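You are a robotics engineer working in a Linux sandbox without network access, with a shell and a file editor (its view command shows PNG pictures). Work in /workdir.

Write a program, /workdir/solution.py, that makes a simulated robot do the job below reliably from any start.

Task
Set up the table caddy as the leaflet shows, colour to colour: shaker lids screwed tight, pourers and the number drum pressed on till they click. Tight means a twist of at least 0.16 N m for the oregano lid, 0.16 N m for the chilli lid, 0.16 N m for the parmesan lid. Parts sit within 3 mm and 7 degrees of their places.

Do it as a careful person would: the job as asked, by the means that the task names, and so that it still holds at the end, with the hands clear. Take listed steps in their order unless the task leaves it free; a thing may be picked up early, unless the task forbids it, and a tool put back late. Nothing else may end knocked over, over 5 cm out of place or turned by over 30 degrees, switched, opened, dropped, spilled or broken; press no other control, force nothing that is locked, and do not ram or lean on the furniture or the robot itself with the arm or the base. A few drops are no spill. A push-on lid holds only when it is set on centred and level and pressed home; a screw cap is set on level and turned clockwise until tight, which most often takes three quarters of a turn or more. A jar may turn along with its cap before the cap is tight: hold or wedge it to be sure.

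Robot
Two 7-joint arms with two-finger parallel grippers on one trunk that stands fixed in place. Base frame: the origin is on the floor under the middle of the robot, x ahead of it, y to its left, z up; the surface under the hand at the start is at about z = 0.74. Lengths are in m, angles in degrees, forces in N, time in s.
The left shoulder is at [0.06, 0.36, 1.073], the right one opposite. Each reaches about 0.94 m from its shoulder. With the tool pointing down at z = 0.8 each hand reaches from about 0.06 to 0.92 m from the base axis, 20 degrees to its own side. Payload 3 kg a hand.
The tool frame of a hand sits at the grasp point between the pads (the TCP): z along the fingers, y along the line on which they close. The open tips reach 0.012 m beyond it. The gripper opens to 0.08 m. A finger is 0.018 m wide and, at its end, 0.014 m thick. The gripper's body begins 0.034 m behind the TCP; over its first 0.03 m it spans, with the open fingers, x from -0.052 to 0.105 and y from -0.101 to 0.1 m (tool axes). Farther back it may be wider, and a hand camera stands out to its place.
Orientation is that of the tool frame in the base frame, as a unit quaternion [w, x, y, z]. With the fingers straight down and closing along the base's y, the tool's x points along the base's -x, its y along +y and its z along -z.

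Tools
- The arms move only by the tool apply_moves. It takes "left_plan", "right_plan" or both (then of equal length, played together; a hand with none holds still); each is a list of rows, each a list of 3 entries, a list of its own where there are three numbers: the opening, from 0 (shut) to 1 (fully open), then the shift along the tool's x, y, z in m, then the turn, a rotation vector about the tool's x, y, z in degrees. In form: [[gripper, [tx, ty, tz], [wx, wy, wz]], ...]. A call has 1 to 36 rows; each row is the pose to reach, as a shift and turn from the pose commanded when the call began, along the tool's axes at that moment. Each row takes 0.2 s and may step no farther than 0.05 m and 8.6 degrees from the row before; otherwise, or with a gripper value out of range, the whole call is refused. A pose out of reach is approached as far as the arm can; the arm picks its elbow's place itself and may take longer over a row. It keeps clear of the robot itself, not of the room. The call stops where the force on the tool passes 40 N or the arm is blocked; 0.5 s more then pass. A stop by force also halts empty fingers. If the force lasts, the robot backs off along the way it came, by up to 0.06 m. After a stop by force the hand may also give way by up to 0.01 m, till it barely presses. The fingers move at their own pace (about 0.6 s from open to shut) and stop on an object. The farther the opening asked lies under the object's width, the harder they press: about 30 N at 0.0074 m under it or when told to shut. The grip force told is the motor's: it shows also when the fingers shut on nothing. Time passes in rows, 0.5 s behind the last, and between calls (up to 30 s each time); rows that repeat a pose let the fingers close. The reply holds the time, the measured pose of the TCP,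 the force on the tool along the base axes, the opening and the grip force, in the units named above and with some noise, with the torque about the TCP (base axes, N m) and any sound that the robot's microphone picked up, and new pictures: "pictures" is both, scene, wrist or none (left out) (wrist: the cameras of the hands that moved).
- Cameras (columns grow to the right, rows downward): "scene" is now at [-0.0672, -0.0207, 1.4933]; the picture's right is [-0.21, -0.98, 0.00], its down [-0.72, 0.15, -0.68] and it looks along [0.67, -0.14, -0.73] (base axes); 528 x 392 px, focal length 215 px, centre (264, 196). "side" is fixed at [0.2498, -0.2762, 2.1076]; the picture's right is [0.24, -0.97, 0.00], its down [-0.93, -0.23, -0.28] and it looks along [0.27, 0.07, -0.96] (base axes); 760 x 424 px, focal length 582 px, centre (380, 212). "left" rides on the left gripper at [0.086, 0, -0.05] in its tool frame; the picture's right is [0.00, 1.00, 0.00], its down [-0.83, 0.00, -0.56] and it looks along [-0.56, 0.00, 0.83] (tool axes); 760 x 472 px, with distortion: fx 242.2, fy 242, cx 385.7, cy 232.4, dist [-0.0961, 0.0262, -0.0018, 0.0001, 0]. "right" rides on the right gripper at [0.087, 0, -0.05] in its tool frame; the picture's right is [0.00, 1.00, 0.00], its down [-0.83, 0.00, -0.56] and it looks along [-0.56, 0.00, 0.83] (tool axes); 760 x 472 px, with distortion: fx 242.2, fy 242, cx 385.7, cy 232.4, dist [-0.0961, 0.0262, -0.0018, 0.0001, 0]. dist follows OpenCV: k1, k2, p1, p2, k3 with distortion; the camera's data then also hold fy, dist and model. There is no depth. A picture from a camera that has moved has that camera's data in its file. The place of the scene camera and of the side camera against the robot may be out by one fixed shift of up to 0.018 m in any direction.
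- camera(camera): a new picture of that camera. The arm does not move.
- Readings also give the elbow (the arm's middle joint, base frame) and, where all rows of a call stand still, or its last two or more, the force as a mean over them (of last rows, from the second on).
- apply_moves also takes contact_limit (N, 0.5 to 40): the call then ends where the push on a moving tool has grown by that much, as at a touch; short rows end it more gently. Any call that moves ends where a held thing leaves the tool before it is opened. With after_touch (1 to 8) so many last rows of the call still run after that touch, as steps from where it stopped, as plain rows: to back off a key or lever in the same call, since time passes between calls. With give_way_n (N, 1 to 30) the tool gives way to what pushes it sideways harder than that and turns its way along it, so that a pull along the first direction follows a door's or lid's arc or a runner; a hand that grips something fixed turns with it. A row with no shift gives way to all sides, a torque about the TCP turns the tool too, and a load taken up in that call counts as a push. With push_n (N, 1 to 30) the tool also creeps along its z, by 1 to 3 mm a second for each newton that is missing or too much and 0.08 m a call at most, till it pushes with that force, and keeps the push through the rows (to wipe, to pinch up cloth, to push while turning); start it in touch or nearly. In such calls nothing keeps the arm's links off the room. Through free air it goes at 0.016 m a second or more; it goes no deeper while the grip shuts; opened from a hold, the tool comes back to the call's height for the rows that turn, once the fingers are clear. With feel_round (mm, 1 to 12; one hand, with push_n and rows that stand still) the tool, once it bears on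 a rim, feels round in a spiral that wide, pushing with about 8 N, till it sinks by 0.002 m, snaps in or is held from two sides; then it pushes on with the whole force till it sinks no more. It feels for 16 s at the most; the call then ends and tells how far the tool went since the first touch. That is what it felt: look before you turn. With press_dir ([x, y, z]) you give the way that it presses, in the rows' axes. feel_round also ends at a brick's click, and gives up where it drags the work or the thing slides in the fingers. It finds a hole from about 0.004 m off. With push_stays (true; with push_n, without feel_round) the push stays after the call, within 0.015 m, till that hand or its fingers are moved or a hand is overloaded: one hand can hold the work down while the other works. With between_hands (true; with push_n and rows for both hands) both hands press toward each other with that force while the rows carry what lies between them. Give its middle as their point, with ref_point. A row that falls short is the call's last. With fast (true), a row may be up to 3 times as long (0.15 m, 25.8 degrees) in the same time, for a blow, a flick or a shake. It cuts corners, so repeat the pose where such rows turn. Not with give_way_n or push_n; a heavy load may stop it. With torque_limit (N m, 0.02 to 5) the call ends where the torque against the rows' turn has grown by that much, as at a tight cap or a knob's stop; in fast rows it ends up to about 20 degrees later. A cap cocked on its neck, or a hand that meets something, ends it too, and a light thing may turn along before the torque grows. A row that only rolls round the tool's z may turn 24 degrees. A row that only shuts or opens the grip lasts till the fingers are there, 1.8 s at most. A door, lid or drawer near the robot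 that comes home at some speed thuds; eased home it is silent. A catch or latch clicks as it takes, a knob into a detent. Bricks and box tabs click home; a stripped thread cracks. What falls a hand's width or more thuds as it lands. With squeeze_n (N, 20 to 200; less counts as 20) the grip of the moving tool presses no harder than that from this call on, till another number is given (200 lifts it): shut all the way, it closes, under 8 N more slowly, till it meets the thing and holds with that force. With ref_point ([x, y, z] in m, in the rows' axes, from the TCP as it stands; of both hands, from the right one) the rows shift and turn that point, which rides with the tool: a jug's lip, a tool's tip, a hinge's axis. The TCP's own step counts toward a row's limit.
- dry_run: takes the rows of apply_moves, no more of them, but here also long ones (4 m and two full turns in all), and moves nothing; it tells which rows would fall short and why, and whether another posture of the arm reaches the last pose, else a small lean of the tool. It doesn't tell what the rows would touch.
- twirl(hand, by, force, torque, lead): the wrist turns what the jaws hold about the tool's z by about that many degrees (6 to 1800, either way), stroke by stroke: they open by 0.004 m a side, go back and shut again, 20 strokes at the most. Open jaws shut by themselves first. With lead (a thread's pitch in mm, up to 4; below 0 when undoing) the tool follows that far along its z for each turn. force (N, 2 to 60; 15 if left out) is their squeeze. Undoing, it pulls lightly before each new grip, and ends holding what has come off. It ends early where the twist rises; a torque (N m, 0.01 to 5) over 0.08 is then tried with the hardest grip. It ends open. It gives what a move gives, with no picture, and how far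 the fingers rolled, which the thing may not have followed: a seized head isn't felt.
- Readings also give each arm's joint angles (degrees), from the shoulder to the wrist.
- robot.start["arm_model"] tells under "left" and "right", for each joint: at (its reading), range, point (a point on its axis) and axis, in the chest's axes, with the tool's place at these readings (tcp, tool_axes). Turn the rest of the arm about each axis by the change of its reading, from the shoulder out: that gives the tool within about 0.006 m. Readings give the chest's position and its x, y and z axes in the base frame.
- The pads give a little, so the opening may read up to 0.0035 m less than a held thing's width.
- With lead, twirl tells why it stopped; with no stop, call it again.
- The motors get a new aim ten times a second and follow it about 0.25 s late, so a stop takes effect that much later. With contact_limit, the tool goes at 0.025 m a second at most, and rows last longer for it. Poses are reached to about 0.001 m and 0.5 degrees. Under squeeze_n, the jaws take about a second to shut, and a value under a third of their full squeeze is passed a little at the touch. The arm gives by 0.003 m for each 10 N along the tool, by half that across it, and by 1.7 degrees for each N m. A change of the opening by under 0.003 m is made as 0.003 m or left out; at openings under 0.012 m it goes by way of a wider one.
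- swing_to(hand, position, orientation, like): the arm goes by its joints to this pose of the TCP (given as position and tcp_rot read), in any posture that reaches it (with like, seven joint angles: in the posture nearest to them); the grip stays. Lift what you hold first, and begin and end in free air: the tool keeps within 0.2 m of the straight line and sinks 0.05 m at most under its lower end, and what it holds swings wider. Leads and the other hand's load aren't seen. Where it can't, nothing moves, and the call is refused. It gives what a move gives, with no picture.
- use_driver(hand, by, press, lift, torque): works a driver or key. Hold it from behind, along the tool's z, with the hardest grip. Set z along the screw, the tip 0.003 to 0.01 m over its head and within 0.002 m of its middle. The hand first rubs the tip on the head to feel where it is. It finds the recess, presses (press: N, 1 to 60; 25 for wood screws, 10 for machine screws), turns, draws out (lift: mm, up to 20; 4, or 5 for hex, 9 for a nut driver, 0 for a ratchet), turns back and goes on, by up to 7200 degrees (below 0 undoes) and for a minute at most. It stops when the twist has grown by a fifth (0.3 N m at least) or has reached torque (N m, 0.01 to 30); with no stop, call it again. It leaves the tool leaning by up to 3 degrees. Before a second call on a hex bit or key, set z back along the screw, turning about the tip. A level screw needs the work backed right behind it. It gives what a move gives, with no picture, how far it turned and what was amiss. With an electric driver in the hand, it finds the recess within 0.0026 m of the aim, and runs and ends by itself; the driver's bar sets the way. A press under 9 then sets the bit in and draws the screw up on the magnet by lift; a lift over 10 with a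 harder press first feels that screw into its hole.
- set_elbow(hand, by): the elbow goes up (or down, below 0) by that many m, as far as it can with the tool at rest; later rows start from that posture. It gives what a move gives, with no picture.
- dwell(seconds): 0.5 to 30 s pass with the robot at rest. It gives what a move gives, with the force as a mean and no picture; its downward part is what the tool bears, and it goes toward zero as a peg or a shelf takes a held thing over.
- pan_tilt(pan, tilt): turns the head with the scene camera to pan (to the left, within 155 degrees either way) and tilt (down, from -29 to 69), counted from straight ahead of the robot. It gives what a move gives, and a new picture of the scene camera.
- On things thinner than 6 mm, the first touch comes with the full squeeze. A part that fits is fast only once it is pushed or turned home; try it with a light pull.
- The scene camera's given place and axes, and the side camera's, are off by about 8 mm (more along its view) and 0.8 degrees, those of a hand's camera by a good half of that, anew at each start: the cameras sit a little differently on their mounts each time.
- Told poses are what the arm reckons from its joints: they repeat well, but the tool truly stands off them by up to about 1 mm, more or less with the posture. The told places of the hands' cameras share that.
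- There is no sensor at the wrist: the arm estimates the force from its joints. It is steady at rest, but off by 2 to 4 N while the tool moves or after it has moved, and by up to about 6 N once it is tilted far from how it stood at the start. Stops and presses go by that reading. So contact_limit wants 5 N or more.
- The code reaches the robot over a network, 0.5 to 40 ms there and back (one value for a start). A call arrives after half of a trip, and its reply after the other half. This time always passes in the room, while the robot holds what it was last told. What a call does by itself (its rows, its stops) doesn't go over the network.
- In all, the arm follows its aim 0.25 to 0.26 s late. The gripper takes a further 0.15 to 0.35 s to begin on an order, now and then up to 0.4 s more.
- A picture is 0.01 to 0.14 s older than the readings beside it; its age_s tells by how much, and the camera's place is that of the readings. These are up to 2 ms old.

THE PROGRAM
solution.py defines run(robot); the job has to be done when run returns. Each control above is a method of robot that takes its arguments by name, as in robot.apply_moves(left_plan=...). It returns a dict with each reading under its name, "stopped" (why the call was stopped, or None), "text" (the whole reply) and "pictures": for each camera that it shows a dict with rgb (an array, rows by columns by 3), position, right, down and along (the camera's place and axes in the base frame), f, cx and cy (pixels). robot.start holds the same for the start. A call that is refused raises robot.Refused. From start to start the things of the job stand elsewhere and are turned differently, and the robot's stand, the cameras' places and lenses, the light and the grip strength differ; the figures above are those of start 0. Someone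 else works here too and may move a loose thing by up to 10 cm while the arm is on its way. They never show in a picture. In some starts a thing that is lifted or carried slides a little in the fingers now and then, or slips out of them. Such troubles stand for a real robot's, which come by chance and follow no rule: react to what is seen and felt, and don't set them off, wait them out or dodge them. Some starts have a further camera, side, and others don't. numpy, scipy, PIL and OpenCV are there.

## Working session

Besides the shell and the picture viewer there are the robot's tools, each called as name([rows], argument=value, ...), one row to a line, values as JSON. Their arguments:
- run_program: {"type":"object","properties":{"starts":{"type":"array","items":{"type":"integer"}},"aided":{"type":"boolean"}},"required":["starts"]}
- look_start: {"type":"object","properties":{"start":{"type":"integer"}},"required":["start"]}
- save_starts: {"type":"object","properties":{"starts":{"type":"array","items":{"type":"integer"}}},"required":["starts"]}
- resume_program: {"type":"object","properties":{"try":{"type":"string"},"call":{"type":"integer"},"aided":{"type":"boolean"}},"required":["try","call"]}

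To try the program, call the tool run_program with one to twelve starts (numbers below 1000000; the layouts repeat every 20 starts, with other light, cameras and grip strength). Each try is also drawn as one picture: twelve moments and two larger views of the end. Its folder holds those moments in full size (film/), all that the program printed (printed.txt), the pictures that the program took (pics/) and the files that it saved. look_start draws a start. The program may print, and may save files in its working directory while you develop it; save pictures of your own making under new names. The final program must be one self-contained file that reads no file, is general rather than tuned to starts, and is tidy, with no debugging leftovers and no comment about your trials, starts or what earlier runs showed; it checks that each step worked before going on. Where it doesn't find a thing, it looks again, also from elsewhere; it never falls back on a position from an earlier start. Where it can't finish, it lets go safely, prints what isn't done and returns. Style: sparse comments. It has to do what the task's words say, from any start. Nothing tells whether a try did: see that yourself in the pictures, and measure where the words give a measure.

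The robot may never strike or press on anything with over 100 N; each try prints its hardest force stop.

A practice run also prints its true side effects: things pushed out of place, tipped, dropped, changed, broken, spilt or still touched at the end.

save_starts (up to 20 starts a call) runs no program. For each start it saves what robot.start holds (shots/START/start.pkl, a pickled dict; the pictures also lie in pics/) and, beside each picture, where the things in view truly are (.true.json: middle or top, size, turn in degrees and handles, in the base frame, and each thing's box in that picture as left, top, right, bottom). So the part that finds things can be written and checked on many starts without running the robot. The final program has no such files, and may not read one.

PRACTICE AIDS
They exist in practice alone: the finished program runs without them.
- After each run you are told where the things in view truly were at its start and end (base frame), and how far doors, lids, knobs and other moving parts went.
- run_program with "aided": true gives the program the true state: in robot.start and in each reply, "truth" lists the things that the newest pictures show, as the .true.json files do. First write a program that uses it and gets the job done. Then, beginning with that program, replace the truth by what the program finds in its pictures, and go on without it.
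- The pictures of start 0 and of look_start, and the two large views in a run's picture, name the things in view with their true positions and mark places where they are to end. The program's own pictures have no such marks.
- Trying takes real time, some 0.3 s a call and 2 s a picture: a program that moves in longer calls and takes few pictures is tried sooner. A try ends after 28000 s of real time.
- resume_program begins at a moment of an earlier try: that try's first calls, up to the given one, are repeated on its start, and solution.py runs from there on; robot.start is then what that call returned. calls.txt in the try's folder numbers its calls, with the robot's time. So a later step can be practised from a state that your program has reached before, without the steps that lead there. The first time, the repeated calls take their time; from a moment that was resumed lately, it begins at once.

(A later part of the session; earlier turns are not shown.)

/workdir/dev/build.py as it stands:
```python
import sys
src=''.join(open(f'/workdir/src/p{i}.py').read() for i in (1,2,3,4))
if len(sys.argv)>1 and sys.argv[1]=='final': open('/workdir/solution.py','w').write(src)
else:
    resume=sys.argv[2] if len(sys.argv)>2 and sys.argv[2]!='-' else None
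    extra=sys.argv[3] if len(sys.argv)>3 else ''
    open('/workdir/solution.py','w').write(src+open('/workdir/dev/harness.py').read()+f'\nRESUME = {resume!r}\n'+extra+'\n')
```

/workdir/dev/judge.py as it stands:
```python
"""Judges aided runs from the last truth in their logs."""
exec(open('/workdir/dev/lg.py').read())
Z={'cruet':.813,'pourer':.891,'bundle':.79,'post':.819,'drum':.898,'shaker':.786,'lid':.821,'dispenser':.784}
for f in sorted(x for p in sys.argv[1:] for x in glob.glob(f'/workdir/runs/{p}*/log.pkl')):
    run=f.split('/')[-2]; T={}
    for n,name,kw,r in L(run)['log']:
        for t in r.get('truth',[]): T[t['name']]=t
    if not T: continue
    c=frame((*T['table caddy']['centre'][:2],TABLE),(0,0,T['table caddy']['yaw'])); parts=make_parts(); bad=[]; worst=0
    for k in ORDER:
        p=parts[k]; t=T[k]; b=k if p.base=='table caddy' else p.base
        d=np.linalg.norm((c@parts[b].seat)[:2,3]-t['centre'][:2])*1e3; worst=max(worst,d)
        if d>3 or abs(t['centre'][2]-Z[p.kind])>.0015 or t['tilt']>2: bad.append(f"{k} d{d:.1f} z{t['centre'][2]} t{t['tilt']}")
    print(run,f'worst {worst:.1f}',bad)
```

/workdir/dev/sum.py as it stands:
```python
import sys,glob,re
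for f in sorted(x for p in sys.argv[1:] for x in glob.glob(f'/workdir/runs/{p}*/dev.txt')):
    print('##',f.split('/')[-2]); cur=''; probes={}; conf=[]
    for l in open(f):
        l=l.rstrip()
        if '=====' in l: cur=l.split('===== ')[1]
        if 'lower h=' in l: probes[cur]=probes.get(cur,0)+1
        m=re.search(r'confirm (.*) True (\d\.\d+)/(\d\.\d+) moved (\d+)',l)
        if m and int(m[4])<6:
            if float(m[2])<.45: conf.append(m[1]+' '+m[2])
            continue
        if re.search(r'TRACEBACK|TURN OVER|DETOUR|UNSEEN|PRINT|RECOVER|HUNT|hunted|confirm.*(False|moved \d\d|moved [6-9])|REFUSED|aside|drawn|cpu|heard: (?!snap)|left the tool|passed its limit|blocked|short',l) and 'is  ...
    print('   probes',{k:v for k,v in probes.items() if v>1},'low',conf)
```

run_program(starts=[102,110,112,113,114,115,116,117,118,119,120,121], aided=true)

```text
start 102: the program ran to its end; ended at 730 s after 525 calls; force stops 0; side effects: none; picture: runs/031_start102/film.png
truly, at the start (base frame, m): table caddy middle [0.596, -0.037, 0.753], turned 111.0 degrees; oil cruet middle [0.791, 0.073, 0.805], turned -140.0 degrees; vinegar cruet middle [0.46, -0.314, 0.805], turned -82.0 degrees; oregano shaker middle [0.48, 0.235, 0.778], turned 19.0 degrees; chilli shaker middle [0.563, 0.248, 0.778], turned 159.0 degrees; parmesan shaker middle [0.366, -0.037, 0.778], turned 132.0 degrees; toothpick dispenser middle [0.604, -0.246, 0.776], turned 169.0 degrees; napkin bundle middle [0.628, -0.38, 0.782], turned -91.0 degrees; number post middle [0.428, 0.022, 0.75], turned 95.0 degrees; oil pourer middle [0.71, 0.298, 0.755], turned 130.0 degrees; vinegar pourer middle [0.721, -0.369, 0.755], turned 3.0 degrees; oregano lid middle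 [0.674, -0.28, 0.748], turned -71.0 degrees; chilli lid middle [0.534, -0.381, 0.748], turned -142.0 degrees; parmesan lid middle [0.421, -0.133, 0.748], turned 27.0 degrees; number drum middle [0.443, 0.365, 0.76], turned 67.0 degrees; leaflet middle [0.953, -0.063, 0.873], turned -94.0 degrees
truly, at the end (base frame, m): table caddy middle [0.6, -0.036, 0.753], turned 111.0 degrees; oil cruet middle [0.592, -0.145, 0.813], turned -171.0 degrees; vinegar cruet middle [0.521, 0.037, 0.813], turned -71.0 degrees; oregano shaker middle [0.68, -0.11, 0.786], turned -68.0 degrees; chilli shaker middle [0.657, -0.049, 0.786], turned 123.0 degrees; parmesan shaker middle [0.634, 0.013, 0.786], turned 121.0 degrees; toothpick dispenser middle [0.61, 0.073, 0.784], turned -110.0 degrees; napkin bundle middle [0.548, -0.057, 0.79], turned -68.0 degrees; number post middle [0.595, -0.039, 0.819], turned -159.0 degrees; oil pourer middle [0.592, -0.145, 0.891], turned 81.0 degrees; vinegar pourer middle [0.521, 0.037, 0.891], turned -17.0 degrees; oregano lid middle [0.68, -0.11, 0.821], turned 45.0 degrees; chilli lid middle [0.657, -0.049, 0.821], turned -28.0 degrees; parmesan lid middle [0.634, 0.013, 0.821], turned 96.0 degrees; number drum middle [0.595, -0.039, 0.898], turned 39.0 degrees
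oil cruet: the left arm was held up: stopped in row 3 (left hand): the held thing left the tool; the commanded pose is now the measured one
The caddy is set up.

start 110: the program ran to its end; ended at 870 s after 646 calls; force stops 0; side effects: none; picture: runs/031_start110/film.png
truly, at the start (base frame, m): table caddy middle [0.661, 0.035, 0.753], turned -107.0 degrees; oil cruet middle [0.804, 0.417, 0.805], turned 160.0 degrees; vinegar cruet middle [0.746, -0.203, 0.805], turned 148.0 degrees; oregano shaker middle [0.458, -0.091, 0.778], turned -115.0 degrees; chilli shaker middle [0.585, 0.295, 0.778], turned -44.0 degrees; parmesan shaker middle [0.743, 0.239, 0.778], turned 98.0 degrees; toothpick dispenser middle [0.73, -0.326, 0.776], turned 108.0 degrees; napkin bundle middle [0.622, -0.208, 0.782], turned 82.0 degrees; number post middle [0.497, 0.154, 0.75], turned 74.0 degrees; oil pourer middle [0.666, 0.401, 0.755], turned -96.0 degrees; vinegar pourer middle [0.559, -0.315, 0.755], turned -46.0 degrees; oregano lid middle [0.482, -0.243, 0.748], turned -168.0 degrees; chilli lid middle [0.369, -0.195, 0.748], turned 11.0 degrees; parmesan lid middle [0.41, 0.18, 0.748], turned 44.0 degrees; number drum middle [0.502, 0.341, 0.76], turned -130.0 degrees
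truly, at the end (base frame, m): table caddy middle [0.664, 0.037, 0.753], turned -107.0 degrees; oil cruet middle [0.74, 0.115, 0.813], turned 133.0 degrees; vinegar cruet middle [0.681, -0.071, 0.813], turned 161.0 degrees; oregano shaker middle [0.647, 0.145, 0.786], turned -161.0 degrees; chilli shaker middle [0.627, 0.083, 0.786], turned -52.0 degrees; parmesan shaker middle [0.608, 0.02, 0.786], turned 54.0 degrees; toothpick dispenser middle [0.588, -0.043, 0.784], turned 140.0 degrees; napkin bundle middle [0.717, 0.02, 0.79], turned 73.0 degrees; number post middle [0.67, 0.035, 0.819], turned -17.0 degrees; oil pourer middle [0.74, 0.115, 0.891], turned 63.0 degrees; vinegar pourer middle [0.681, -0.071, 0.891], turned -57.0 degrees; oregano lid middle [0.647, 0.145, 0.821], turned -24.0 degrees; chilli lid middle [0.627, 0.083, 0.821], turned -155.0 degrees; parmesan lid middle [0.608, 0.02, 0.821], turned 103.0 degrees; number drum middle [0.67, 0.035, 0.898], turned -135.0 degrees
number drum: the left arm was held up: stopped in row 4 (left hand): the held thing left the tool; the commanded pose is now the measured one
number drum: it won't go in
The caddy is set up.

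start 112: the program ran to its end; ended at 701 s after 496 calls; force stops 1, the hardest at 40 N; side effects: none; picture: runs/031_start112/film.png
truly, at the start (base frame, m): table caddy middle [0.55, 0.05, 0.753], turned -90.0 degrees; oil cruet middle [0.746, 0.278, 0.805], turned 28.0 degrees; vinegar cruet middle [0.712, -0.073, 0.805], turned -147.0 degrees; oregano shaker middle [0.539, 0.25, 0.778], turned -113.0 degrees; chilli shaker middle [0.69, 0.191, 0.778], turned 108.0 degrees; parmesan shaker middle [0.711, 0.051, 0.778], turned 24.0 degrees; toothpick dispenser middle [0.414, -0.146, 0.776], turned -14.0 degrees; napkin bundle middle [0.503, -0.165, 0.782], turned 77.0 degrees; number post middle [0.38, 0.128, 0.75], turned 69.0 degrees; oil pourer middle [0.548, 0.387, 0.755], turned 176.0 degrees; vinegar pourer middle [0.711, -0.153, 0.755], turned -135.0 degrees; oregano lid middle [0.656, -0.328, 0.748], turned -99.0 degrees; chilli lid middle [0.349, -0.246, 0.748], turned 133.0 degrees; parmesan lid middle [0.602, -0.172, 0.748], turned -162.0 degrees; number drum middle [0.661, 0.3, 0.76], turned 27.0 degrees; leaflet middle [0.872, -0.002, 0.873], turned -86.0 degrees
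truly, at the end (base frame, m): table caddy middle [0.552, 0.052, 0.753], turned -90.0 degrees; oil cruet middle [0.601, 0.15, 0.813], turned 8.0 degrees; vinegar cruet middle [0.6, -0.047, 0.813], turned -157.0 degrees; oregano shaker middle [0.505, 0.151, 0.786], turned -140.0 degrees; chilli shaker middle [0.504, 0.085, 0.786], turned 159.0 degrees; parmesan shaker middle [0.504, 0.019, 0.786], turned 49.0 degrees; toothpick dispenser middle [0.503, -0.047, 0.784], turned 6.0 degrees; napkin bundle middle [0.609, 0.051, 0.79], turned 89.0 degrees; number post middle [0.559, 0.051, 0.819], turned 0.0 degrees; oil pourer middle [0.601, 0.15, 0.891], turned 79.0 degrees; vinegar pourer middle [0.6, -0.047, 0.891], turned -72.0 degrees; oregano lid middle [0.505, 0.151, 0.821], turned 93.0 degrees; chilli lid middle [0.504, 0.085, 0.821], turned -56.0 degrees; parmesan lid middle [0.504, 0.019, 0.821], turned -14.0 degrees; number drum middle [0.559, 0.051, 0.898], turned -4.0 degrees
The caddy is set up.

start 113: the program ran to its end; ended at 731 s after 511 calls; force stops 1, the hardest at 40 N; side effects: none; picture: runs/031_start113/film.png
truly, at the start (base frame, m): table caddy middle [0.595, -0.018, 0.753], turned -163.0 degrees; oil cruet middle [0.578, 0.208, 0.805], turned -126.0 degrees; vinegar cruet middle [0.354, -0.31, 0.805], turned -106.0 degrees; oregano shaker middle [0.397, 0.33, 0.778], turned 83.0 degrees; chilli shaker middle [0.554, 0.368, 0.778], turned 66.0 degrees; parmesan shaker middle [0.481, 0.203, 0.778], turned 79.0 degrees; toothpick dispenser middle [0.398, -0.057, 0.776], turned 77.0 degrees; napkin bundle middle [0.47, -0.252, 0.782], turned -30.0 degrees; number post middle [0.405, 0.071, 0.75], turned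 91.0 degrees; oil pourer middle [0.666, 0.167, 0.755], turned -128.0 degrees; vinegar pourer middle [0.732, -0.219, 0.755], turned 145.0 degrees; oregano lid middle [0.485, -0.437, 0.748], turned -57.0 degrees; chilli lid middle [0.625, -0.264, 0.748], turned 178.0 degrees; parmesan lid middle [0.378, -0.17, 0.748], turned 175.0 degrees; number drum middle [0.347, 0.145, 0.76], turned -125.0 degrees; leaflet middle [0.895, -0.038, 0.873], turned -91.0 degrees
truly, at the end (base frame, m): table caddy middle [0.598, -0.02, 0.753], turned -164.0 degrees; oil cruet middle [0.707, -0.039, 0.813], turned -150.0 degrees; vinegar cruet middle [0.518, -0.093, 0.813], turned -120.0 degrees; oregano shaker middle [0.68, 0.054, 0.786], turned 88.0 degrees; chilli shaker middle [0.618, 0.036, 0.786], turned -42.0 degrees; parmesan shaker middle [0.554, 0.017, 0.786], turned 74.0 degrees; toothpick dispenser middle [0.49, -0.001, 0.784], turned 93.0 degrees; napkin bundle middle [0.615, -0.074, 0.79], turned 16.0 degrees; number post middle [0.6, -0.026, 0.819], turned -74.0 degrees; oil pourer middle [0.707, -0.039, 0.891], turned 76.0 degrees; vinegar pourer middle [0.518, -0.093, 0.891], turned -23.0 degrees; oregano lid middle [0.68, 0.054, 0.821], turned 158.0 degrees; chilli lid middle [0.618, 0.036, 0.821], turned -60.0 degrees; parmesan lid middle [0.554, 0.017, 0.821], turned 101.0 degrees; number drum middle [0.6, -0.026, 0.898], turned -149.0 degrees
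The caddy is set up.

start 114: the program ran to its end; ended at 716 s after 506 calls; force stops 0; side effects: none; picture: runs/031_start114/film.png
truly, at the start (base frame, m): table caddy middle [0.558, -0.152, 0.753], turned -91.0 degrees; oil cruet middle [0.764, -0.077, 0.805], turned 107.0 degrees; vinegar cruet middle [0.414, -0.349, 0.805], turned 175.0 degrees; oregano shaker middle [0.474, 0.03, 0.778], turned -85.0 degrees; chilli shaker middle [0.774, 0.09, 0.778], turned 167.0 degrees; parmesan shaker middle [0.664, 0.031, 0.778], turned 91.0 degrees; toothpick dispenser middle [0.689, -0.213, 0.776], turned -86.0 degrees; napkin bundle middle [0.614, -0.525, 0.782], turned -27.0 degrees; number post middle [0.425, -0.203, 0.75], turned 78.0 degrees; oil pourer middle [0.478, 0.209, 0.755], turned -102.0 degrees; vinegar pourer middle [0.761, -0.362, 0.755], turned -129.0 degrees; oregano lid middle [0.59, -0.354, 0.748], turned -83.0 degrees; chilli lid middle [0.49, -0.497, 0.748], turned -118.0 degrees; parmesan lid middle [0.686, -0.351, 0.748], turned -121.0 degrees; number drum middle [0.453, 0.122, 0.76], turned 29.0 degrees
truly, at the end (base frame, m): table caddy middle [0.56, -0.153, 0.753], turned -91.0 degrees; oil cruet middle [0.61, -0.055, 0.813], turned 116.0 degrees; vinegar cruet middle [0.606, -0.251, 0.813], turned 174.0 degrees; oregano shaker middle [0.513, -0.053, 0.786], turned -171.0 degrees; chilli shaker middle [0.513, -0.118, 0.786], turned 52.0 degrees; parmesan shaker middle [0.512, -0.184, 0.786], turned 53.0 degrees; toothpick dispenser middle [0.509, -0.251, 0.784], turned 174.0 degrees; napkin bundle middle [0.616, -0.154, 0.79], turned 89.0 degrees; number post middle [0.566, -0.152, 0.819], turned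 -1.0 degrees; oil pourer middle [0.61, -0.055, 0.891], turned 88.0 degrees; vinegar pourer middle [0.606, -0.251, 0.891], turned -99.0 degrees; oregano lid middle [0.513, -0.053, 0.821], turned -49.0 degrees; chilli lid middle [0.513, -0.118, 0.821], turned -4.0 degrees; parmesan lid middle [0.512, -0.184, 0.821], turned -57.0 degrees; number drum middle [0.566, -0.152, 0.898], turned -1.0 degrees
vinegar cruet: the right arm was held up: stopped in row 3 (right hand): the held thing left the tool; the commanded pose is now the measured one
The caddy is set up.

start 115: the program ran to its end; ended at 692 s after 502 calls; force stops 0; side effects: none; picture: runs/031_start115/film.png
truly, at the start (base frame, m): table caddy middle [0.586, -0.061, 0.753], turned -78.0 degrees; oil cruet middle [0.749, 0.012, 0.805], turned -143.0 degrees; vinegar cruet middle [0.447, -0.261, 0.805], turned 70.0 degrees; oregano shaker middle [0.795, 0.129, 0.778], turned 7.0 degrees; chilli shaker middle [0.646, 0.267, 0.778], turned 81.0 degrees; parmesan shaker middle [0.759, 0.23, 0.778], turned -45.0 degrees; toothpick dispenser middle [0.396, -0.069, 0.776], turned -91.0 degrees; napkin bundle middle [0.712, -0.471, 0.782], turned 32.0 degrees; number post middle [0.44, -0.008, 0.75], turned 91.0 degrees; oil pourer middle [0.543, 0.12, 0.755], turned 1.0 degrees; vinegar pourer middle [0.774, -0.161, 0.755], turned 145.0 degrees; oregano lid middle [0.564, -0.298, 0.748], turned -145.0 degrees; chilli lid middle [0.421, -0.18, 0.748], turned -39.0 degrees; parmesan lid middle [0.515, -0.39, 0.748], turned -22.0 degrees; number drum middle [0.389, -0.015, 0.76], turned -91.0 degrees
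truly, at the end (base frame, m): table caddy middle [0.588, -0.062, 0.753], turned -78.0 degrees; oil cruet middle [0.615, 0.044, 0.813], turned -131.0 degrees; vinegar cruet middle [0.655, -0.148, 0.813], turned 92.0 degrees; oregano shaker middle [0.52, 0.025, 0.786], turned -51.0 degrees; chilli shaker middle [0.534, -0.039, 0.786], turned 17.0 degrees; parmesan shaker middle [0.548, -0.104, 0.786], turned -92.0 degrees; toothpick dispenser middle [0.561, -0.168, 0.784], turned -108.0 degrees; napkin bundle middle [0.642, -0.05, 0.79], turned 102.0 degrees; number post middle [0.594, -0.061, 0.819], turned 12.0 degrees; oil pourer middle [0.615, 0.044, 0.891], turned 61.0 degrees; vinegar pourer middle [0.655, -0.148, 0.891], turned -78.0 degrees; oregano lid middle [0.52, 0.025, 0.821], turned 27.0 degrees; chilli lid middle [0.534, -0.039, 0.821], turned 116.0 degrees; parmesan lid middle [0.548, -0.104, 0.821], turned 90.0 degrees; number drum middle [0.594, -0.061, 0.898], turned -89.0 degrees
The caddy is set up.

start 116: the program ran to its end; ended at 858 s after 611 calls; force stops 0; side effects: none; picture: runs/031_start116/film.png
truly, at the start (base frame, m): table caddy middle [0.717, -0.052, 0.753], turned 87.0 degrees; oil cruet middle [0.765, 0.168, 0.805], turned 102.0 degrees; vinegar cruet middle [0.865, -0.235, 0.805], turned 57.0 degrees; oregano shaker middle [0.61, 0.207, 0.778], turned 109.0 degrees; chilli shaker middle [0.717, 0.244, 0.778], turned 110.0 degrees; parmesan shaker middle [0.612, 0.132, 0.778], turned -152.0 degrees; toothpick dispenser middle [0.782, -0.327, 0.776], turned -168.0 degrees; napkin bundle middle [0.608, -0.325, 0.782], turned -91.0 degrees; number post middle [0.56, -0.007, 0.75], turned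 59.0 degrees; oil pourer middle [0.79, 0.271, 0.755], turned 78.0 degrees; vinegar pourer middle [0.732, -0.256, 0.755], turned -50.0 degrees; oregano lid middle [0.541, -0.139, 0.748], turned -175.0 degrees; chilli lid middle [0.615, -0.463, 0.748], turned -26.0 degrees; parmesan lid middle [0.515, 0.209, 0.748], turned -39.0 degrees; number drum middle [0.629, 0.346, 0.76], turned -2.0 degrees
truly, at the end (base frame, m): table caddy middle [0.679, -0.05, 0.753], turned 64.0 degrees; oil cruet middle [0.592, -0.116, 0.813], turned 75.0 degrees; vinegar cruet middle [0.68, 0.059, 0.813], turned 81.0 degrees; oregano shaker middle [0.678, -0.158, 0.786], turned 70.0 degrees; chilli shaker middle [0.707, -0.1, 0.786], turned 146.0 degrees; parmesan shaker middle [0.736, -0.041, 0.786], turned -4.0 degrees; toothpick dispenser middle [0.766, 0.017, 0.784], turned -114.0 degrees; napkin bundle middle [0.629, -0.024, 0.79], turned -116.0 degrees; number post middle [0.674, -0.047, 0.819], turned -116.0 degrees; oil pourer middle [0.592, -0.116, 0.891], turned 64.0 degrees; vinegar pourer middle [0.68, 0.059, 0.891], turned -66.0 degrees; oregano lid middle [0.678, -0.158, 0.821], turned -25.0 degrees; chilli lid middle [0.707, -0.1, 0.821], turned 149.0 degrees; parmesan lid middle [0.736, -0.041, 0.821], turned 98.0 degrees; number drum middle [0.674, -0.047, 0.898], turned -28.0 degrees
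The caddy is set up.

start 117: the program ran to its end; ended at 698 s after 493 calls; force stops 0; side effects: none; picture: runs/031_start117/film.png
truly, at the start (base frame, m): table caddy middle [0.567, -0.004, 0.753], turned -89.0 degrees; oil cruet middle [0.374, 0.181, 0.805], turned 171.0 degrees; vinegar cruet middle [0.506, -0.287, 0.805], turned 72.0 degrees; oregano shaker middle [0.658, 0.226, 0.778], turned -39.0 degrees; chilli shaker middle [0.489, 0.279, 0.778], turned -77.0 degrees; parmesan shaker middle [0.354, 0.25, 0.778], turned -93.0 degrees; toothpick dispenser middle [0.458, -0.183, 0.776], turned 10.0 degrees; napkin bundle middle [0.717, -0.156, 0.782], turned 81.0 degrees; number post middle [0.395, 0.049, 0.75], turned 88.0 degrees; oil pourer middle [0.707, 0.1, 0.755], turned -36.0 degrees; vinegar pourer middle [0.482, -0.384, 0.755], turned 133.0 degrees; oregano lid middle [0.658, -0.296, 0.748], turned 89.0 degrees; chilli lid middle [0.361, -0.244, 0.748], turned -44.0 degrees; parmesan lid middle [0.376, -0.098, 0.748], turned 17.0 degrees; number drum middle [0.622, 0.342, 0.76], turned 177.0 degrees
truly, at the end (base frame, m): table caddy middle [0.569, -0.003, 0.753], turned -89.0 degrees; oil cruet middle [0.616, 0.095, 0.813], turned 151.0 degrees; vinegar cruet middle [0.619, -0.101, 0.813], turned 93.0 degrees; oregano shaker middle [0.519, 0.094, 0.786], turned -84.0 degrees; chilli shaker middle [0.52, 0.03, 0.786], turned 154.0 degrees; parmesan shaker middle [0.521, -0.037, 0.786], turned -156.0 degrees; toothpick dispenser middle [0.522, -0.102, 0.784], turned 11.0 degrees; napkin bundle middle [0.625, -0.003, 0.79], turned -89.0 degrees; number post middle [0.575, -0.004, 0.819], turned 1.0 degrees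; oil pourer middle [0.616, 0.095, 0.891], turned 41.0 degrees; vinegar pourer middle [0.619, -0.101, 0.891], turned -70.0 degrees; oregano lid middle [0.519, 0.094, 0.821], turned -107.0 degrees; chilli lid middle [0.52, 0.03, 0.821], turned 47.0 degrees; parmesan lid middle [0.521, -0.037, 0.821], turned -37.0 degrees; number drum middle [0.575, -0.004, 0.898], turned 148.0 degrees
The caddy is set up.

start 118: the program ran to its end; ended at 721 s after 514 calls; force stops 0; side effects: none; picture: runs/031_start118/film.png
truly, at the start (base frame, m): table caddy middle [0.593, -0.097, 0.753], turned 85.0 degrees; oil cruet middle [0.764, -0.134, 0.805], turned -89.0 degrees; vinegar cruet middle [0.773, -0.041, 0.805], turned -150.0 degrees; oregano shaker middle [0.612, 0.216, 0.778], turned 173.0 degrees; chilli shaker middle [0.554, 0.146, 0.778], turned -68.0 degrees; parmesan shaker middle [0.7, 0.195, 0.778], turned 17.0 degrees; toothpick dispenser middle [0.467, -0.442, 0.776], turned -162.0 degrees; napkin bundle middle [0.51, -0.356, 0.782], turned 160.0 degrees; number post middle [0.42, -0.044, 0.75], turned 115.0 degrees; oil pourer middle [0.542, 0.29, 0.755], turned 142.0 degrees; vinegar pourer middle [0.591, -0.461, 0.755], turned -69.0 degrees; oregano lid middle [0.44, -0.261, 0.748], turned -35.0 degrees; chilli lid middle [0.775, -0.218, 0.748], turned 155.0 degrees; parmesan lid middle [0.409, -0.169, 0.748], turned -73.0 degrees; number drum middle [0.795, 0.074, 0.76], turned -154.0 degrees
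truly, at the end (base frame, m): table caddy middle [0.598, -0.095, 0.753], turned 85.0 degrees; oil cruet middle [0.542, -0.189, 0.813], turned -83.0 degrees; vinegar cruet middle [0.559, 0.006, 0.813], turned -135.0 degrees; oregano shaker middle [0.638, -0.196, 0.786], turned 175.0 degrees; chilli shaker middle [0.643, -0.131, 0.786], turned -137.0 degrees; parmesan shaker middle [0.648, -0.065, 0.786], turned -76.0 degrees; toothpick dispenser middle [0.654, -0.002, 0.784], turned -106.0 degrees; napkin bundle middle [0.543, -0.09, 0.79], turned -95.0 degrees; number post middle [0.592, -0.095, 0.819], turned 175.0 degrees; oil pourer middle [0.542, -0.189, 0.891], turned -164.0 degrees; vinegar pourer middle [0.559, 0.006, 0.891], turned -54.0 degrees; oregano lid middle [0.638, -0.196, 0.821], turned 77.0 degrees; chilli lid middle [0.643, -0.131, 0.821], turned 16.0 degrees; parmesan lid middle [0.648, -0.065, 0.821], turned -22.0 degrees; number drum middle [0.592, -0.095, 0.898], turned -168.0 degrees
The caddy is set up.

start 119: the program ran to its end; ended at 690 s after 484 calls; force stops 0; side effects: none; picture: runs/031_start119/film.png
truly, at the start (base frame, m): table caddy middle [0.538, -0.02, 0.753], turned 9.0 degrees; oil cruet middle [0.514, 0.248, 0.805], turned 167.0 degrees; vinegar cruet middle [0.484, -0.266, 0.805], turned -129.0 degrees; oregano shaker middle [0.624, 0.269, 0.778], turned -152.0 degrees; chilli shaker middle [0.583, 0.16, 0.778], turned -149.0 degrees; parmesan shaker middle [0.435, 0.177, 0.778], turned -22.0 degrees; toothpick dispenser middle [0.575, -0.228, 0.776], turned -169.0 degrees; napkin bundle middle [0.458, -0.419, 0.782], turned 93.0 degrees; number post middle [0.342, 0.03, 0.75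], turned 77.0 degrees; oil pourer middle [0.451, 0.34, 0.755], turned -115.0 degrees; vinegar pourer middle [0.721, -0.282, 0.755], turned 178.0 degrees; oregano lid middle [0.428, -0.183, 0.748], turned 22.0 degrees; chilli lid middle [0.357, -0.275, 0.748], turned -28.0 degrees; parmesan lid middle [0.277, -0.278, 0.748], turned 100.0 degrees; number drum middle [0.277, 0.171, 0.76], turned 88.0 degrees; leaflet middle [0.843, -0.028, 0.873], turned -92.0 degrees
truly, at the end (base frame, m): table caddy middle [0.541, -0.021, 0.753], turned 10.0 degrees; oil cruet middle [0.436, 0.009, 0.813], turned 137.0 degrees; vinegar cruet middle [0.63, 0.043, 0.813], turned -109.0 degrees; oregano shaker middle [0.453, -0.084, 0.786], turned 166.0 degrees; chilli shaker middle [0.516, -0.073, 0.786], turned 82.0 degrees; parmesan shaker middle [0.581, -0.062, 0.786], turned -79.0 degrees; toothpick dispenser middle [0.646, -0.053, 0.784], turned -160.0 degrees; napkin bundle middle [0.531, 0.035, 0.79], turned -170.0 degrees; number post middle [0.54, -0.015, 0.819], turned 100.0 degrees; oil pourer middle [0.436, 0.009, 0.891], turned -11.0 degrees; vinegar pourer middle [0.63, 0.043, 0.891], turned -69.0 degrees; oregano lid middle [0.453, -0.084, 0.821], turned 120.0 degrees; chilli lid middle [0.516, -0.073, 0.821], turned 12.0 degrees; parmesan lid middle [0.581, -0.062, 0.821], turned 164.0 degrees; number drum middle [0.54, -0.015, 0.898], turned 58.0 degrees
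The caddy is set up.

start 120: the program ran to its end; ended at 701 s after 491 calls; force stops 0; side effects: none; picture: runs/031_start120/film.png
truly, at the start (base frame, m): table caddy middle [0.584, -0.183, 0.753], turned -99.0 degrees; oil cruet middle [0.568, 0.109, 0.805], turned 157.0 degrees; vinegar cruet middle [0.793, -0.301, 0.805], turned -23.0 degrees; oregano shaker middle [0.685, 0.039, 0.778], turned -34.0 degrees; chilli shaker middle [0.765, 0.007, 0.778], turned 69.0 degrees; parmesan shaker middle [0.434, 0.059, 0.778], turned -84.0 degrees; toothpick dispenser middle [0.749, -0.122, 0.776], turned -136.0 degrees; napkin bundle middle [0.456, -0.532, 0.782], turned -94.0 degrees; number post middle [0.437, -0.089, 0.75], turned 85.0 degrees; oil pourer middle [0.681, 0.172, 0.755], turned 168.0 degrees; vinegar pourer middle [0.389, -0.374, 0.755], turned -28.0 degrees; oregano lid middle [0.565, -0.465, 0.748], turned 34.0 degrees; chilli lid middle [0.81, -0.468, 0.748], turned -29.0 degrees; parmesan lid middle [0.427, -0.21, 0.748], turned -134.0 degrees; number drum middle [0.441, 0.19, 0.76], turned 125.0 degrees
truly, at the end (base frame, m): table caddy middle [0.586, -0.184, 0.753], turned -99.0 degrees; oil cruet middle [0.649, -0.095, 0.813], turned 138.0 degrees; vinegar cruet middle [0.619, -0.289, 0.813], turned -23.0 degrees; oregano shaker middle [0.553, -0.079, 0.786], turned -87.0 degrees; chilli shaker middle [0.545, -0.144, 0.786], turned -24.0 degrees; parmesan shaker middle [0.535, -0.209, 0.786], turned 158.0 degrees; toothpick dispenser middle [0.524, -0.273, 0.784], turned 126.0 degrees; napkin bundle middle [0.641, -0.192, 0.79], turned -99.0 degrees; number post middle [0.592, -0.185, 0.819], turned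 -9.0 degrees; oil pourer middle [0.649, -0.095, 0.891], turned -39.0 degrees; vinegar pourer middle [0.619, -0.289, 0.891], turned -89.0 degrees; oregano lid middle [0.553, -0.079, 0.821], turned -159.0 degrees; chilli lid middle [0.545, -0.144, 0.821], turned 138.0 degrees; parmesan lid middle [0.535, -0.209, 0.821], turned 18.0 degrees; number drum middle [0.592, -0.185, 0.898], turned 86.0 degrees
The caddy is set up.

start 121: the program ran to its end; ended at 719 s after 518 calls; force stops 0; side effects: none; picture: runs/031_start121/film.png
truly, at the start (base frame, m): table caddy middle [0.691, -0.016, 0.753], turned -94.0 degrees; oil cruet middle [0.76, 0.252, 0.805], turned -129.0 degrees; vinegar cruet middle [0.593, -0.23, 0.805], turned 88.0 degrees; oregano shaker middle [0.646, 0.226, 0.778], turned 115.0 degrees; chilli shaker middle [0.549, 0.158, 0.778], turned 154.0 degrees; parmesan shaker middle [0.434, 0.033, 0.778], turned 175.0 degrees; toothpick dispenser middle [0.72, -0.414, 0.776], turned -97.0 degrees; napkin bundle middle [0.736, -0.317, 0.782], turned -87.0 degrees; number post middle [0.527, -0.089, 0.75], turned 78.0 degrees; oil pourer middle [0.731, 0.351, 0.755], turned 144.0 degrees; vinegar pourer middle [0.639, -0.331, 0.755], turned -83.0 degrees; oregano lid middle [0.437, -0.116, 0.748], turned -113.0 degrees; chilli lid middle [0.671, -0.49, 0.748], turned -98.0 degrees; parmesan lid middle [0.476, -0.222, 0.748], turned 132.0 degrees; number drum middle [0.466, 0.297, 0.76], turned 61.0 degrees
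truly, at the end (base frame, m): table caddy middle [0.694, -0.016, 0.753], turned -95.0 degrees; oil cruet middle [0.75, 0.078, 0.813], turned -143.0 degrees; vinegar cruet middle [0.735, -0.117, 0.813], turned 104.0 degrees; oregano shaker middle [0.653, 0.085, 0.786], turned 45.0 degrees; chilli shaker middle [0.648, 0.021, 0.786], turned 70.0 degrees; parmesan shaker middle [0.645, -0.045, 0.786], turned 50.0 degrees; toothpick dispenser middle [0.638, -0.111, 0.784], turned -71.0 degrees; napkin bundle middle [0.75, -0.02, 0.79], turned -95.0 degrees; number post middle [0.7, -0.016, 0.819], turned -4.0 degrees; oil pourer middle [0.75, 0.078, 0.891], turned 96.0 degrees; vinegar pourer middle [0.735, -0.117, 0.891], turned -82.0 degrees; oregano lid middle [0.653, 0.085, 0.821], turned 37.0 degrees; chilli lid middle [0.648, 0.021, 0.821], turned 2.0 degrees; parmesan lid middle [0.645, -0.045, 0.821], turned -63.0 degrees; number drum middle [0.7, -0.016, 0.898], turned 26.0 degrees
The caddy is set up.
```

```bash
cd /workdir && python3 dev/build.py final; python3 dev/sum.py 031; python3 dev/judge.py 031
```

```text
## 031_start102
   [44 74s]    > apply_moves stopped in row 3 (left hand): the held thing left the tool; the commanded pose is now the measured one
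   [44 74s] PRINT oil cruet: the left arm was held up: stopped in row 3 (left hand): the held thing left the tool; the commanded pose is now the measured one
   [44 74s] RECOVER
   [49 83s] HUNT oil cruet
   [54 90s]  hunted [ 0.4  1.2 -0. ] tilt 0.0/0
   [525 730s] cpu 29
   probes {'number post': 2} low []
## 031_start110
   [96 139s]  aside napkin bundle
   [190 251s]    > apply_moves stopped in row 4 (left hand): the held thing left the tool; the commanded pose is now the measured one
   [190 251s] PRINT number drum: the left arm was held up: stopped in row 4 (left hand): the held thing left the tool; the commanded pose is now the measured one
   [190 251s] RECOVER
   [194 256s] HUNT number drum
   [198 262s]  hunted [-0.1 -0.1  0. ] tilt 0.0/180
   [287 338s] TURN OVER
   [306 371s] PRINT number drum: it won't go in
   [306 371s] RECOVER
   [310 379s] HUNT number drum
   [314 387s]  hunted [0.4 0.3 0. ] tilt 0.0/0
   [646 870s] cpu 34
   probes {'vinegar pourer': 2, 'number drum': 21} low []
## 031_start112
   [154 199s] REFUSED swing_to it found no way there; nothing moved
   [458 651s]    > apply_moves stopped in row 13 (right hand): the force on the tool passed its limit at 40 N (the readings are from after the stop); the commanded pose is now the measured one
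   [495 701s] cpu 27
   probes {} low ['number drum 0.39']
## 031_start113
   [394 546s]    > apply_moves stopped in row 11 (left hand): the force on the tool passed its limit at 40 N (the readings are from after the stop); the commanded pose is now the measured one
   [511 731s] cpu 30
   probes {'number post': 2, 'oregano shaker': 2} low []
## 031_start114
   [65 102s]    > apply_moves stopped in row 3 (right hand): the held thing left the tool; the commanded pose is now the measured one
   [65 102s] PRINT vinegar cruet: the right arm was held up: stopped in row 3 (right hand): the held thing left the tool; the commanded pose is now the measured one
   [65 102s] RECOVER
   [69 106s] HUNT vinegar cruet
   [73 112s]  hunted [-0.2 -0.1 -0. ] tilt 0.0/0
   [127 174s] REFUSED swing_to it found no way there; nothing moved
   [505 716s] cpu 26
   probes {} low []
## 031_start115
   [88 124s] REFUSED swing_to it found no way there; nothing moved
   [501 692s] cpu 29
   probes {'number post': 2} low []
## 031_start116
   [32 48s]  aside oregano lid
   [49 84s]  aside number post
   [81 138s] drawn [ 0.2 -0.3  0.1] tilt 0.0/0 {'name': 'table caddy', 'centre': [0.672, -0.052, 0.753], 'size': [0.27, 0.168, 0.026], 'yaw': 63.0, 'tilt': 0, 'foot_top_z': [0.74, 0.766], 'n': 81}
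   [425 576s]    > apply_moves stopped in row 4 (right hand): the held thing left the tool; the commanded pose is now the measured one
   [611 858s] cpu 41
   probes {'': 2, 'vinegar cruet': 3, 'number post': 2, 'toothpick dispenser': 2} low []
## 031_start117
   [493 698s] cpu 27
   probes {} low []
## 031_start118
   [229 302s]    confirm parmesan shaker True 0.03/0.79 moved 64 [-5.9  0.4  0. ] tilt 0.0/0
   [232 305s]    confirm parmesan shaker True 0.08/0.78 moved 30 [ 0.  -0.7  0. ] tilt 0.0/0
   [514 721s] cpu 30
   probes {'number post': 2} low ['chilli lid 0.44']
## 031_start119
   [484 690s] cpu 29
   probes {'vinegar cruet': 3} low []
## 031_start120
   [145 195s]    confirm number post True 0.37/0.80 moved 39 [ 0.5 -0.6  0. ] tilt 90.0/90
   [491 701s] cpu 27
   probes {} low ['number post 0.39']
## 031_start121
   [103 136s]  aside napkin bundle
   [518 719s] cpu 29
   probes {'oil cruet': 3, 'vinegar pourer': 2} low []
031_start102 worst 1.7 []
031_start110 worst 2.2 []
031_start112 worst 1.4 []
031_start113 worst 1.7 []
031_start114 worst 1.6 []
031_start115 worst 1.3 []
031_start116 worst 1.6 []
031_start117 worst 1.1 []
031_start118 worst 1.5 []
031_start119 worst 1.8 []
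031_start120 worst 1.6 []
031_start121 worst 1.9 []
```

```bash
cd /workdir && python3 dev/lg.py 031_start112 452 462 | cut -c1-260; grep -n "^\[4[4-7][0-9] " runs/031_start112/dev.txt | cut -c1-200 | head -24; echo; python3 dev/lg.py 031_start113 390 397 | cut -c1-260; echo; grep "^\[4[12][0-9] \|^\[43[0-9] " runs/031_start116/dev.txt | cut -c1-200; python3 dev/lg.py 031_start116 420 430 "chilli lid"| cut -c1-260
```

```text
452 apply_moves right 2 rows last 0.36 [ 0.009 -0.    -0.011] [ 0. -0.  0.] {} -> [0.504 0.151 0.856] lean -40 head 105 w 0.0291 F [-2.8, 2.6, -1.2] q [ 60.  56.  -4.  64. -26.  89. -41.] 
453 apply_moves right 5 rows last 0.36 [-0.001 -0.     0.006] [ 28.8  -0.  -34.2] {'fast': True} -> [0.505 0.148 0.851] lean -40 head 150 w 0.0291 F [-1.0, -0.6, -1.2] q [ 60.  40.  -4.  97. -50.  53. -58.] 
454 apply_moves right 13 rows last 0.36 [0. 0. 0.] [-28.9   0.   34.5] {'push_n': 30} -> [0.509 0.143 0.843] lean -40 head 105 w 0.0306 F [-4.0, -12.5, 30.1] q [ 59.  58.  -3.  64. -26.  88. -42.] 
455 apply_moves right 4 rows last 0.36 [ 0.014 -0.003 -0.008] [-0.2  0.5 -0.8] {} -> [0.51  0.143 0.844] lean -40 head 105 w 0.0291 F [-3.6, 2.6, 0.8] q [ 59.  57.  -3.  64. -26.  88. -41.] 
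456 apply_moves right 2 rows last 0.36 [ 0.009  0.    -0.011] [-0. -0. -0.] {} -> [0.509 0.143 0.859] lean -40 head 105 w 0.0291 F [-1.7, 1.4, -1.4] q [ 59.  56.  -3.  65. -26.  89. -42.] 
457 apply_moves right 5 rows last 0.36 [-0.009  0.003  0.002] [ 29.3  -0.2 -33.6] {'fast': True} -> [0.505 0.148 0.851] lean -40 head 150 w 0.0291 F [-1.0, 1.6, -1.3] q [ 59.  40.  -2.  97. -51.  53. -58.] 
458 apply_moves right 13 rows last 0.36 [0. 0. 0.] [-28.9   0.   34.5] {'push_n': 30} -> [0.509 0.145 0.844] lean -41 head 110 w 0.0293 F [-2.3, 1.1, 1.9] q [ 59.  56.  -2.  68. -30.  85. -43.] stopped in row 13 (right hand): the forc
459 apply_moves right 1 rows last 0.36 [0. 0. 0.] [ 0. -0.  0.] {} -> [0.509 0.145 0.844] lean -41 head 110 w 0.0293 F [-2.6, 1.6, 2.4] q [ 59.  55.  -2.  68. -30.  85. -43.] 
460 apply_moves right 2 rows last 0.36 [ 0.009  0.    -0.011] [ 0. -0.  0.] {} -> [0.51  0.145 0.857] lean -41 head 110 w 0.0291 F [-2.7, 1.6, -1.8] q [ 59.  54.  -2.  68. -30.  86. -43.] 
461 apply_moves right 2 rows last 0.36 [ 0.02   0.    -0.023] [ 0. -0.  0.] {} -> [0.509 0.145 0.887] lean -41 head 110 w 0.0291 F [-2.0, 2.9, -1.4] q [ 59.  51.  -2.  69. -30.  88. -44.] 
462 apply_moves right 1 rows last 0.36 [ 0.025  0.    -0.028] [ 0. -0.  0.] {} -> [0.509 0.145 0.925] lean -41 head 110 w 0.0291 F [-3.1, 3.0, -2.2] q [ 59.  48.  -2.  68. -30.  90. -46.] 
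204:[442 620s]    stroke z 0.8449 [-13.1  -3.2  30.8] [([0.506, 0.151, 0.822], -69.0), ([0.505, 0.15, 0.786], -125.0)]
205:[446 629s]    stroke z 0.844 [-9.2 -2.4 27.6] [([0.506, 0.151, 0.821], -159.0), ([0.506, 0.15, 0.786], -125.0)]
206:[450 638s]    stroke z 0.8431 [-12.   -3.3  29.2] [([0.506, 0.151, 0.821], 112.0), ([0.506, 0.151, 0.786], -126.0)]
207:[454 644s]    stroke z 0.8433 [ -4.  -12.5  30.1] [([0.505, 0.152, 0.821], 102.0), ([0.505, 0.151, 0.786], -131.0)]
208:[458 651s]    > apply_moves stopped in row 13 (right hand): the force on the tool passed its limit at 40 N (the readings are from after the stop); the commanded pose is now the measured one
209:[458 651s]    stroke z 0.8437 [-2.3  1.1  1.9] [([0.506, 0.15, 0.821], 94.0), ([0.505, 0.15, 0.786], -140.0)]
210:[461 654s]   screwed [0.505, 0.151, 0.821]
211:[466 663s]    caddy 0.91/127 moved [ 0.4  0.8 -0. ] [ 0.2 -1.2  0.2] tilt 0.0/0
212:[466 663s]    lid 0.55/83 moved [1.4 0.8 0. ] [ 0.9 -1.5 -0.3] tilt 0.0/0
213:[466 663s]   upright [([0.505, 0.151, 0.821], 0), ([0.505, 0.151, 0.786], 0)] caddy [ 0.2 -1.2  0.2] tilt 0.0/0
214:[466 663s] ===== toothpick dispenser
215:[466 663s]  pick toothpick dispenser left cost 1.0 lean 10>10 head 20>40
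216:[468 668s]    confirm toothpick dispenser True 0.75/0.75 moved 2 [1.2 0.7 0. ] tilt 0.0/0
217:[471 671s]    confirm toothpick dispenser True 0.68/0.68 moved 0 [1.5 0.8 0. ] tilt 0.0/0
218:[474 676s]   closed w=0.031 [1.5 0.9 0. ] tilt 0.0/0
219:[475 676s]   grasp [1.4 1.  0. ] tilt 0.1/0 seen 0.65/72 [ 0.6  0.2 -0.3  0.  -1.3 -0. ]
220:[478 679s]    load 0.51/71 [ 0.5  0.1 -1.   0.   0.6  0. ] [ 0.8  1.  -0.1] tilt 0.2/0
221:[478 679s]    load 0.51/71 [ 0.5  0.1 -1.   0.   0.5 -0. ] [ 0.8  1.  -0.1] tilt 0.2/0
222:[478 679s]    caddy 0.94/51 moved [-0.1  0.4  0. ] [ 0.1 -0.7  0.2] tilt 0.0/0

390 apply_moves left 16 rows last 0.36 [0. 0. 0.] [35.   0.  60.6] {'push_n': 30} -> [0.552 0.018 0.845] lean 30 head -100 w 0.0289 F [-5.8, 3.6, 31.0] q [-33.  57.  61. 121. -39.  27. -52.] 
391 apply_moves left 4 rows last 0.36 [-0.007  0.001 -0.013] [-0.2 -0.4  0.1] {} -> [0.552 0.017 0.846] lean 30 head -100 w 0.0287 F [-1.0, 0.9, -0.8] q [-33.  56.  62. 121. -39.  27. -52.] 
392 apply_moves left 2 rows last 0.36 [-0.008  0.    -0.014] [ 0.  0. -0.] {} -> [0.552 0.018 0.862] lean 30 head -100 w 0.0287 F [-0.9, 1.8, -0.8] q [-35.  55.  64. 122. -38.  28. -52.] 
393 apply_moves left 6 rows last 0.36 [ 0.005 -0.     0.01 ] [-35.    0.3 -60.5] {'fast': True} -> [0.551 0.017 0.851] lean 30 head -30 w 0.0287 F [-0.4, 1.4, -1.5] q [ 43.  26.  -7. 134.  -1. -11.   7.] 
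394 apply_moves left 16 rows last 0.36 [0. 0. 0.] [35.   0.  60.6] {'push_n': 30} -> [0.553 0.019 0.845] lean 31 head -59 w 0.0291 F [-2.8, 1.1, 2.1] q [ -4.  33.  31. 131. -31.  -5.  -8.] stopped in row 11 (left hand): the force
395 apply_moves left 1 rows last 0.36 [-0.  0.  0.] [-0.  0. -0.] {} -> [0.551 0.017 0.845] lean 31 head -59 w 0.0288 F [-2.0, 0.0, 2.4] q [ -3.  33.  30. 131. -31.  -5.  -8.] 
396 apply_moves left 2 rows last 0.36 [-0.007 -0.    -0.012] [-0.  0. -0.] {} -> [0.552 0.017 0.858] lean 31 head -59 w 0.0287 F [-1.4, 1.1, -1.0] q [ -6.  32.  33. 132. -31.  -4.  -8.] 
397 apply_moves left 5 rows last 0.36 [ 0.004 -0.     0.006] [-14.4   0.6 -25.1] {'fast': True} -> [0.552 0.017 0.851] lean 30 head -30 w 0.0287 F [-1.5, 0.3, 0.2] q [ 44.  26. -10. 134.  -8. -10.  14.] 

[413 555s]    caddy 0.98/94 moved [ 0.2  0.2 -0. ] [ 0.6 -0.1 -0. ] tilt 0.0/0
[413 555s]    lid 0.59/85 moved [ 0.2 -0.1  0. ] [-0.2  0.5 -0. ] tilt 0.0/0
[416 561s]    stroke z 0.847 [-9.  -4.7 29.1] [([0.734, -0.043, 0.825], -99.0), ([0.733, -0.043, 0.786], 10.0)]
[420 567s]    stroke z 0.8464 [-8.4 -4.2 31.8] [([0.734, -0.043, 0.824], -131.0), ([0.733, -0.042, 0.786], 9.0)]
[424 574s]    stroke z 0.8463 [-7.  -3.6 32.4] [([0.734, -0.043, 0.824], -164.0), ([0.734, -0.042, 0.786], 8.0)]
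[425 576s]    > apply_moves stopped in row 4 (right hand): the held thing left the tool; the commanded pose is now the measured one
[428 582s]    stroke z 0.8461 [-5.6 -3.8 28.9] [([0.733, -0.042, 0.824], 162.0), ([0.733, -0.042, 0.786], 6.0)]
[432 588s]    stroke z 0.846 [-6.6 -4.6 33.1] [([0.735, -0.042, 0.824], 130.0), ([0.734, -0.042, 0.786], 6.0)]
[436 595s]    stroke z 0.8456 [-5.8 -4.8 31.6] [([0.735, -0.042, 0.824], 97.0), ([0.734, -0.042, 0.786], 7.0)]
420 apply_moves right 12 rows last 0.36 [-0.  0.  0.] [12.   0.  32.9] {'push_n': 30} -> [ 0.735 -0.044  0.846] lean 20 head 125 w 0.0307 F [-8.4, -4.2, 31.8] q [  18.   55.    4.   68.   18.   64. -113.] 
        chilli lid [0.702, -0.101, 0.821] yaw 149.0 tilt 0
421 apply_moves right 4 rows last 0.36 [-0.004 -0.001 -0.015] [ 0.2  0.4 -0. ] {} -> [ 0.735 -0.044  0.847] lean 20 head 125 w 0.03 F [-3.3, -1.3, 7.9] q [  18.   54.    4.   68.   18.   64. -113.] 
        chilli lid [0.702, -0.101, 0.821] yaw 149.0 tilt 0
422 apply_moves right 2 rows last 0.36 [-0.005 -0.    -0.014] [-0.  0.  0.] {} -> [ 0.735 -0.044  0.859] lean 19 head 125 w 0.0294 F [-0.8, -0.5, -1.3] q [  18.   53.    4.   69.   18.   64. -113.] 
        chilli lid [0.702, -0.101, 0.821] yaw 149.0 tilt 0
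423 apply_moves right 5 rows last 0.36 [0.001 0.002 0.009] [-12.3  -0.7 -32.9] {'fast': True} -> [ 0.733 -0.043  0.85 ] lean 20 head 160 w 0.0294 F [1.7, 0.6, 0.8] q [  18.   66.    8.   44.    7.   84. -139.] 
        chilli lid [0.702, -0.101, 0.821] yaw 149.0 tilt 0
424 apply_moves right 12 rows last 0.36 [-0.  0.  0.] [12.   0.  32.9] {'push_n': 30} -> [ 0.735 -0.043  0.846] lean 20 head 125 w 0.0304 F [-7.0, -3.6, 32.4] q [  17.   55.    6.   67.   16.   64. -112.] 
        chilli lid [0.702, -0.101, 0.821] yaw 149.0 tilt 0
425 apply_moves right 4 rows last 0.36 [-0.005 -0.002 -0.015] [-0.4  0.2  0.2] {} -> [ 0.735 -0.044  0.848] lean 20 head 125 w 0.029 F [-1.4, 0.0, 0.0] q [  17.   55.    6.   67.   16.   65. -112.] stopped in row 4 (right hand): the held 
        chilli lid [0.702, -0.101, 0.821] yaw 149.0 tilt 0
426 apply_moves right 2 rows last 0.36 [-0.005  0.    -0.013] [0. 0. 0.] {} -> [ 0.735 -0.044  0.861] lean 20 head 125 w 0.029 F [2.3, 1.5, 1.9] q [  17.   54.    7.   67.   15.   66. -111.] 
        chilli lid [0.702, -0.101, 0.821] yaw 149.0 tilt 0
427 apply_moves right 5 rows last 0.36 [0.003 0.002 0.011] [-11.5   0.2 -33.3] {'fast': True} -> [ 0.733 -0.043  0.851] lean 20 head 160 w 0.029 F [1.2, -0.7, 1.5] q [  17.   67.   10.   44.    4.   85. -138.] 
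        chilli lid [0.702, -0.101, 0.821] yaw 149.0 tilt 0
428 apply_moves right 12 rows last 0.36 [-0.  0.  0.] [12.   0.  32.9] {'push_n': 30} -> [ 0.735 -0.043  0.846] lean 20 head 125 w 0.03 F [-5.6, -3.8, 28.9] q [  16.   55.    8.   67.   14.   64. -111.] 
        chilli lid [0.703, -0.101, 0.821] yaw 149.0 tilt 0
429 apply_moves right 4 rows last 0.36 [-0.004 -0.002 -0.013] [-0.2  0.2 -0.1] {} -> [ 0.735 -0.043  0.847] lean 20 head 125 w 0.0297 F [-3.0, -3.2, 7.4] q [  16.   55.    8.   67.   13.   64. -111.] 
        chilli lid [0.703, -0.101, 0.821] yaw 149.0 tilt 0
430 apply_moves right 2 rows last 0.36 [-0.005  0.    -0.014] [ 0.  0. -0.] {} -> [ 0.735 -0.043  0.856] lean 20 head 125 w 0.029 F [0.0, -1.4, -0.7] q [  15.   54.    9.   68.   13.   64. -111.] 
        chilli lid [0.703, -0.101, 0.821] yaw 149.0 tilt 0
```

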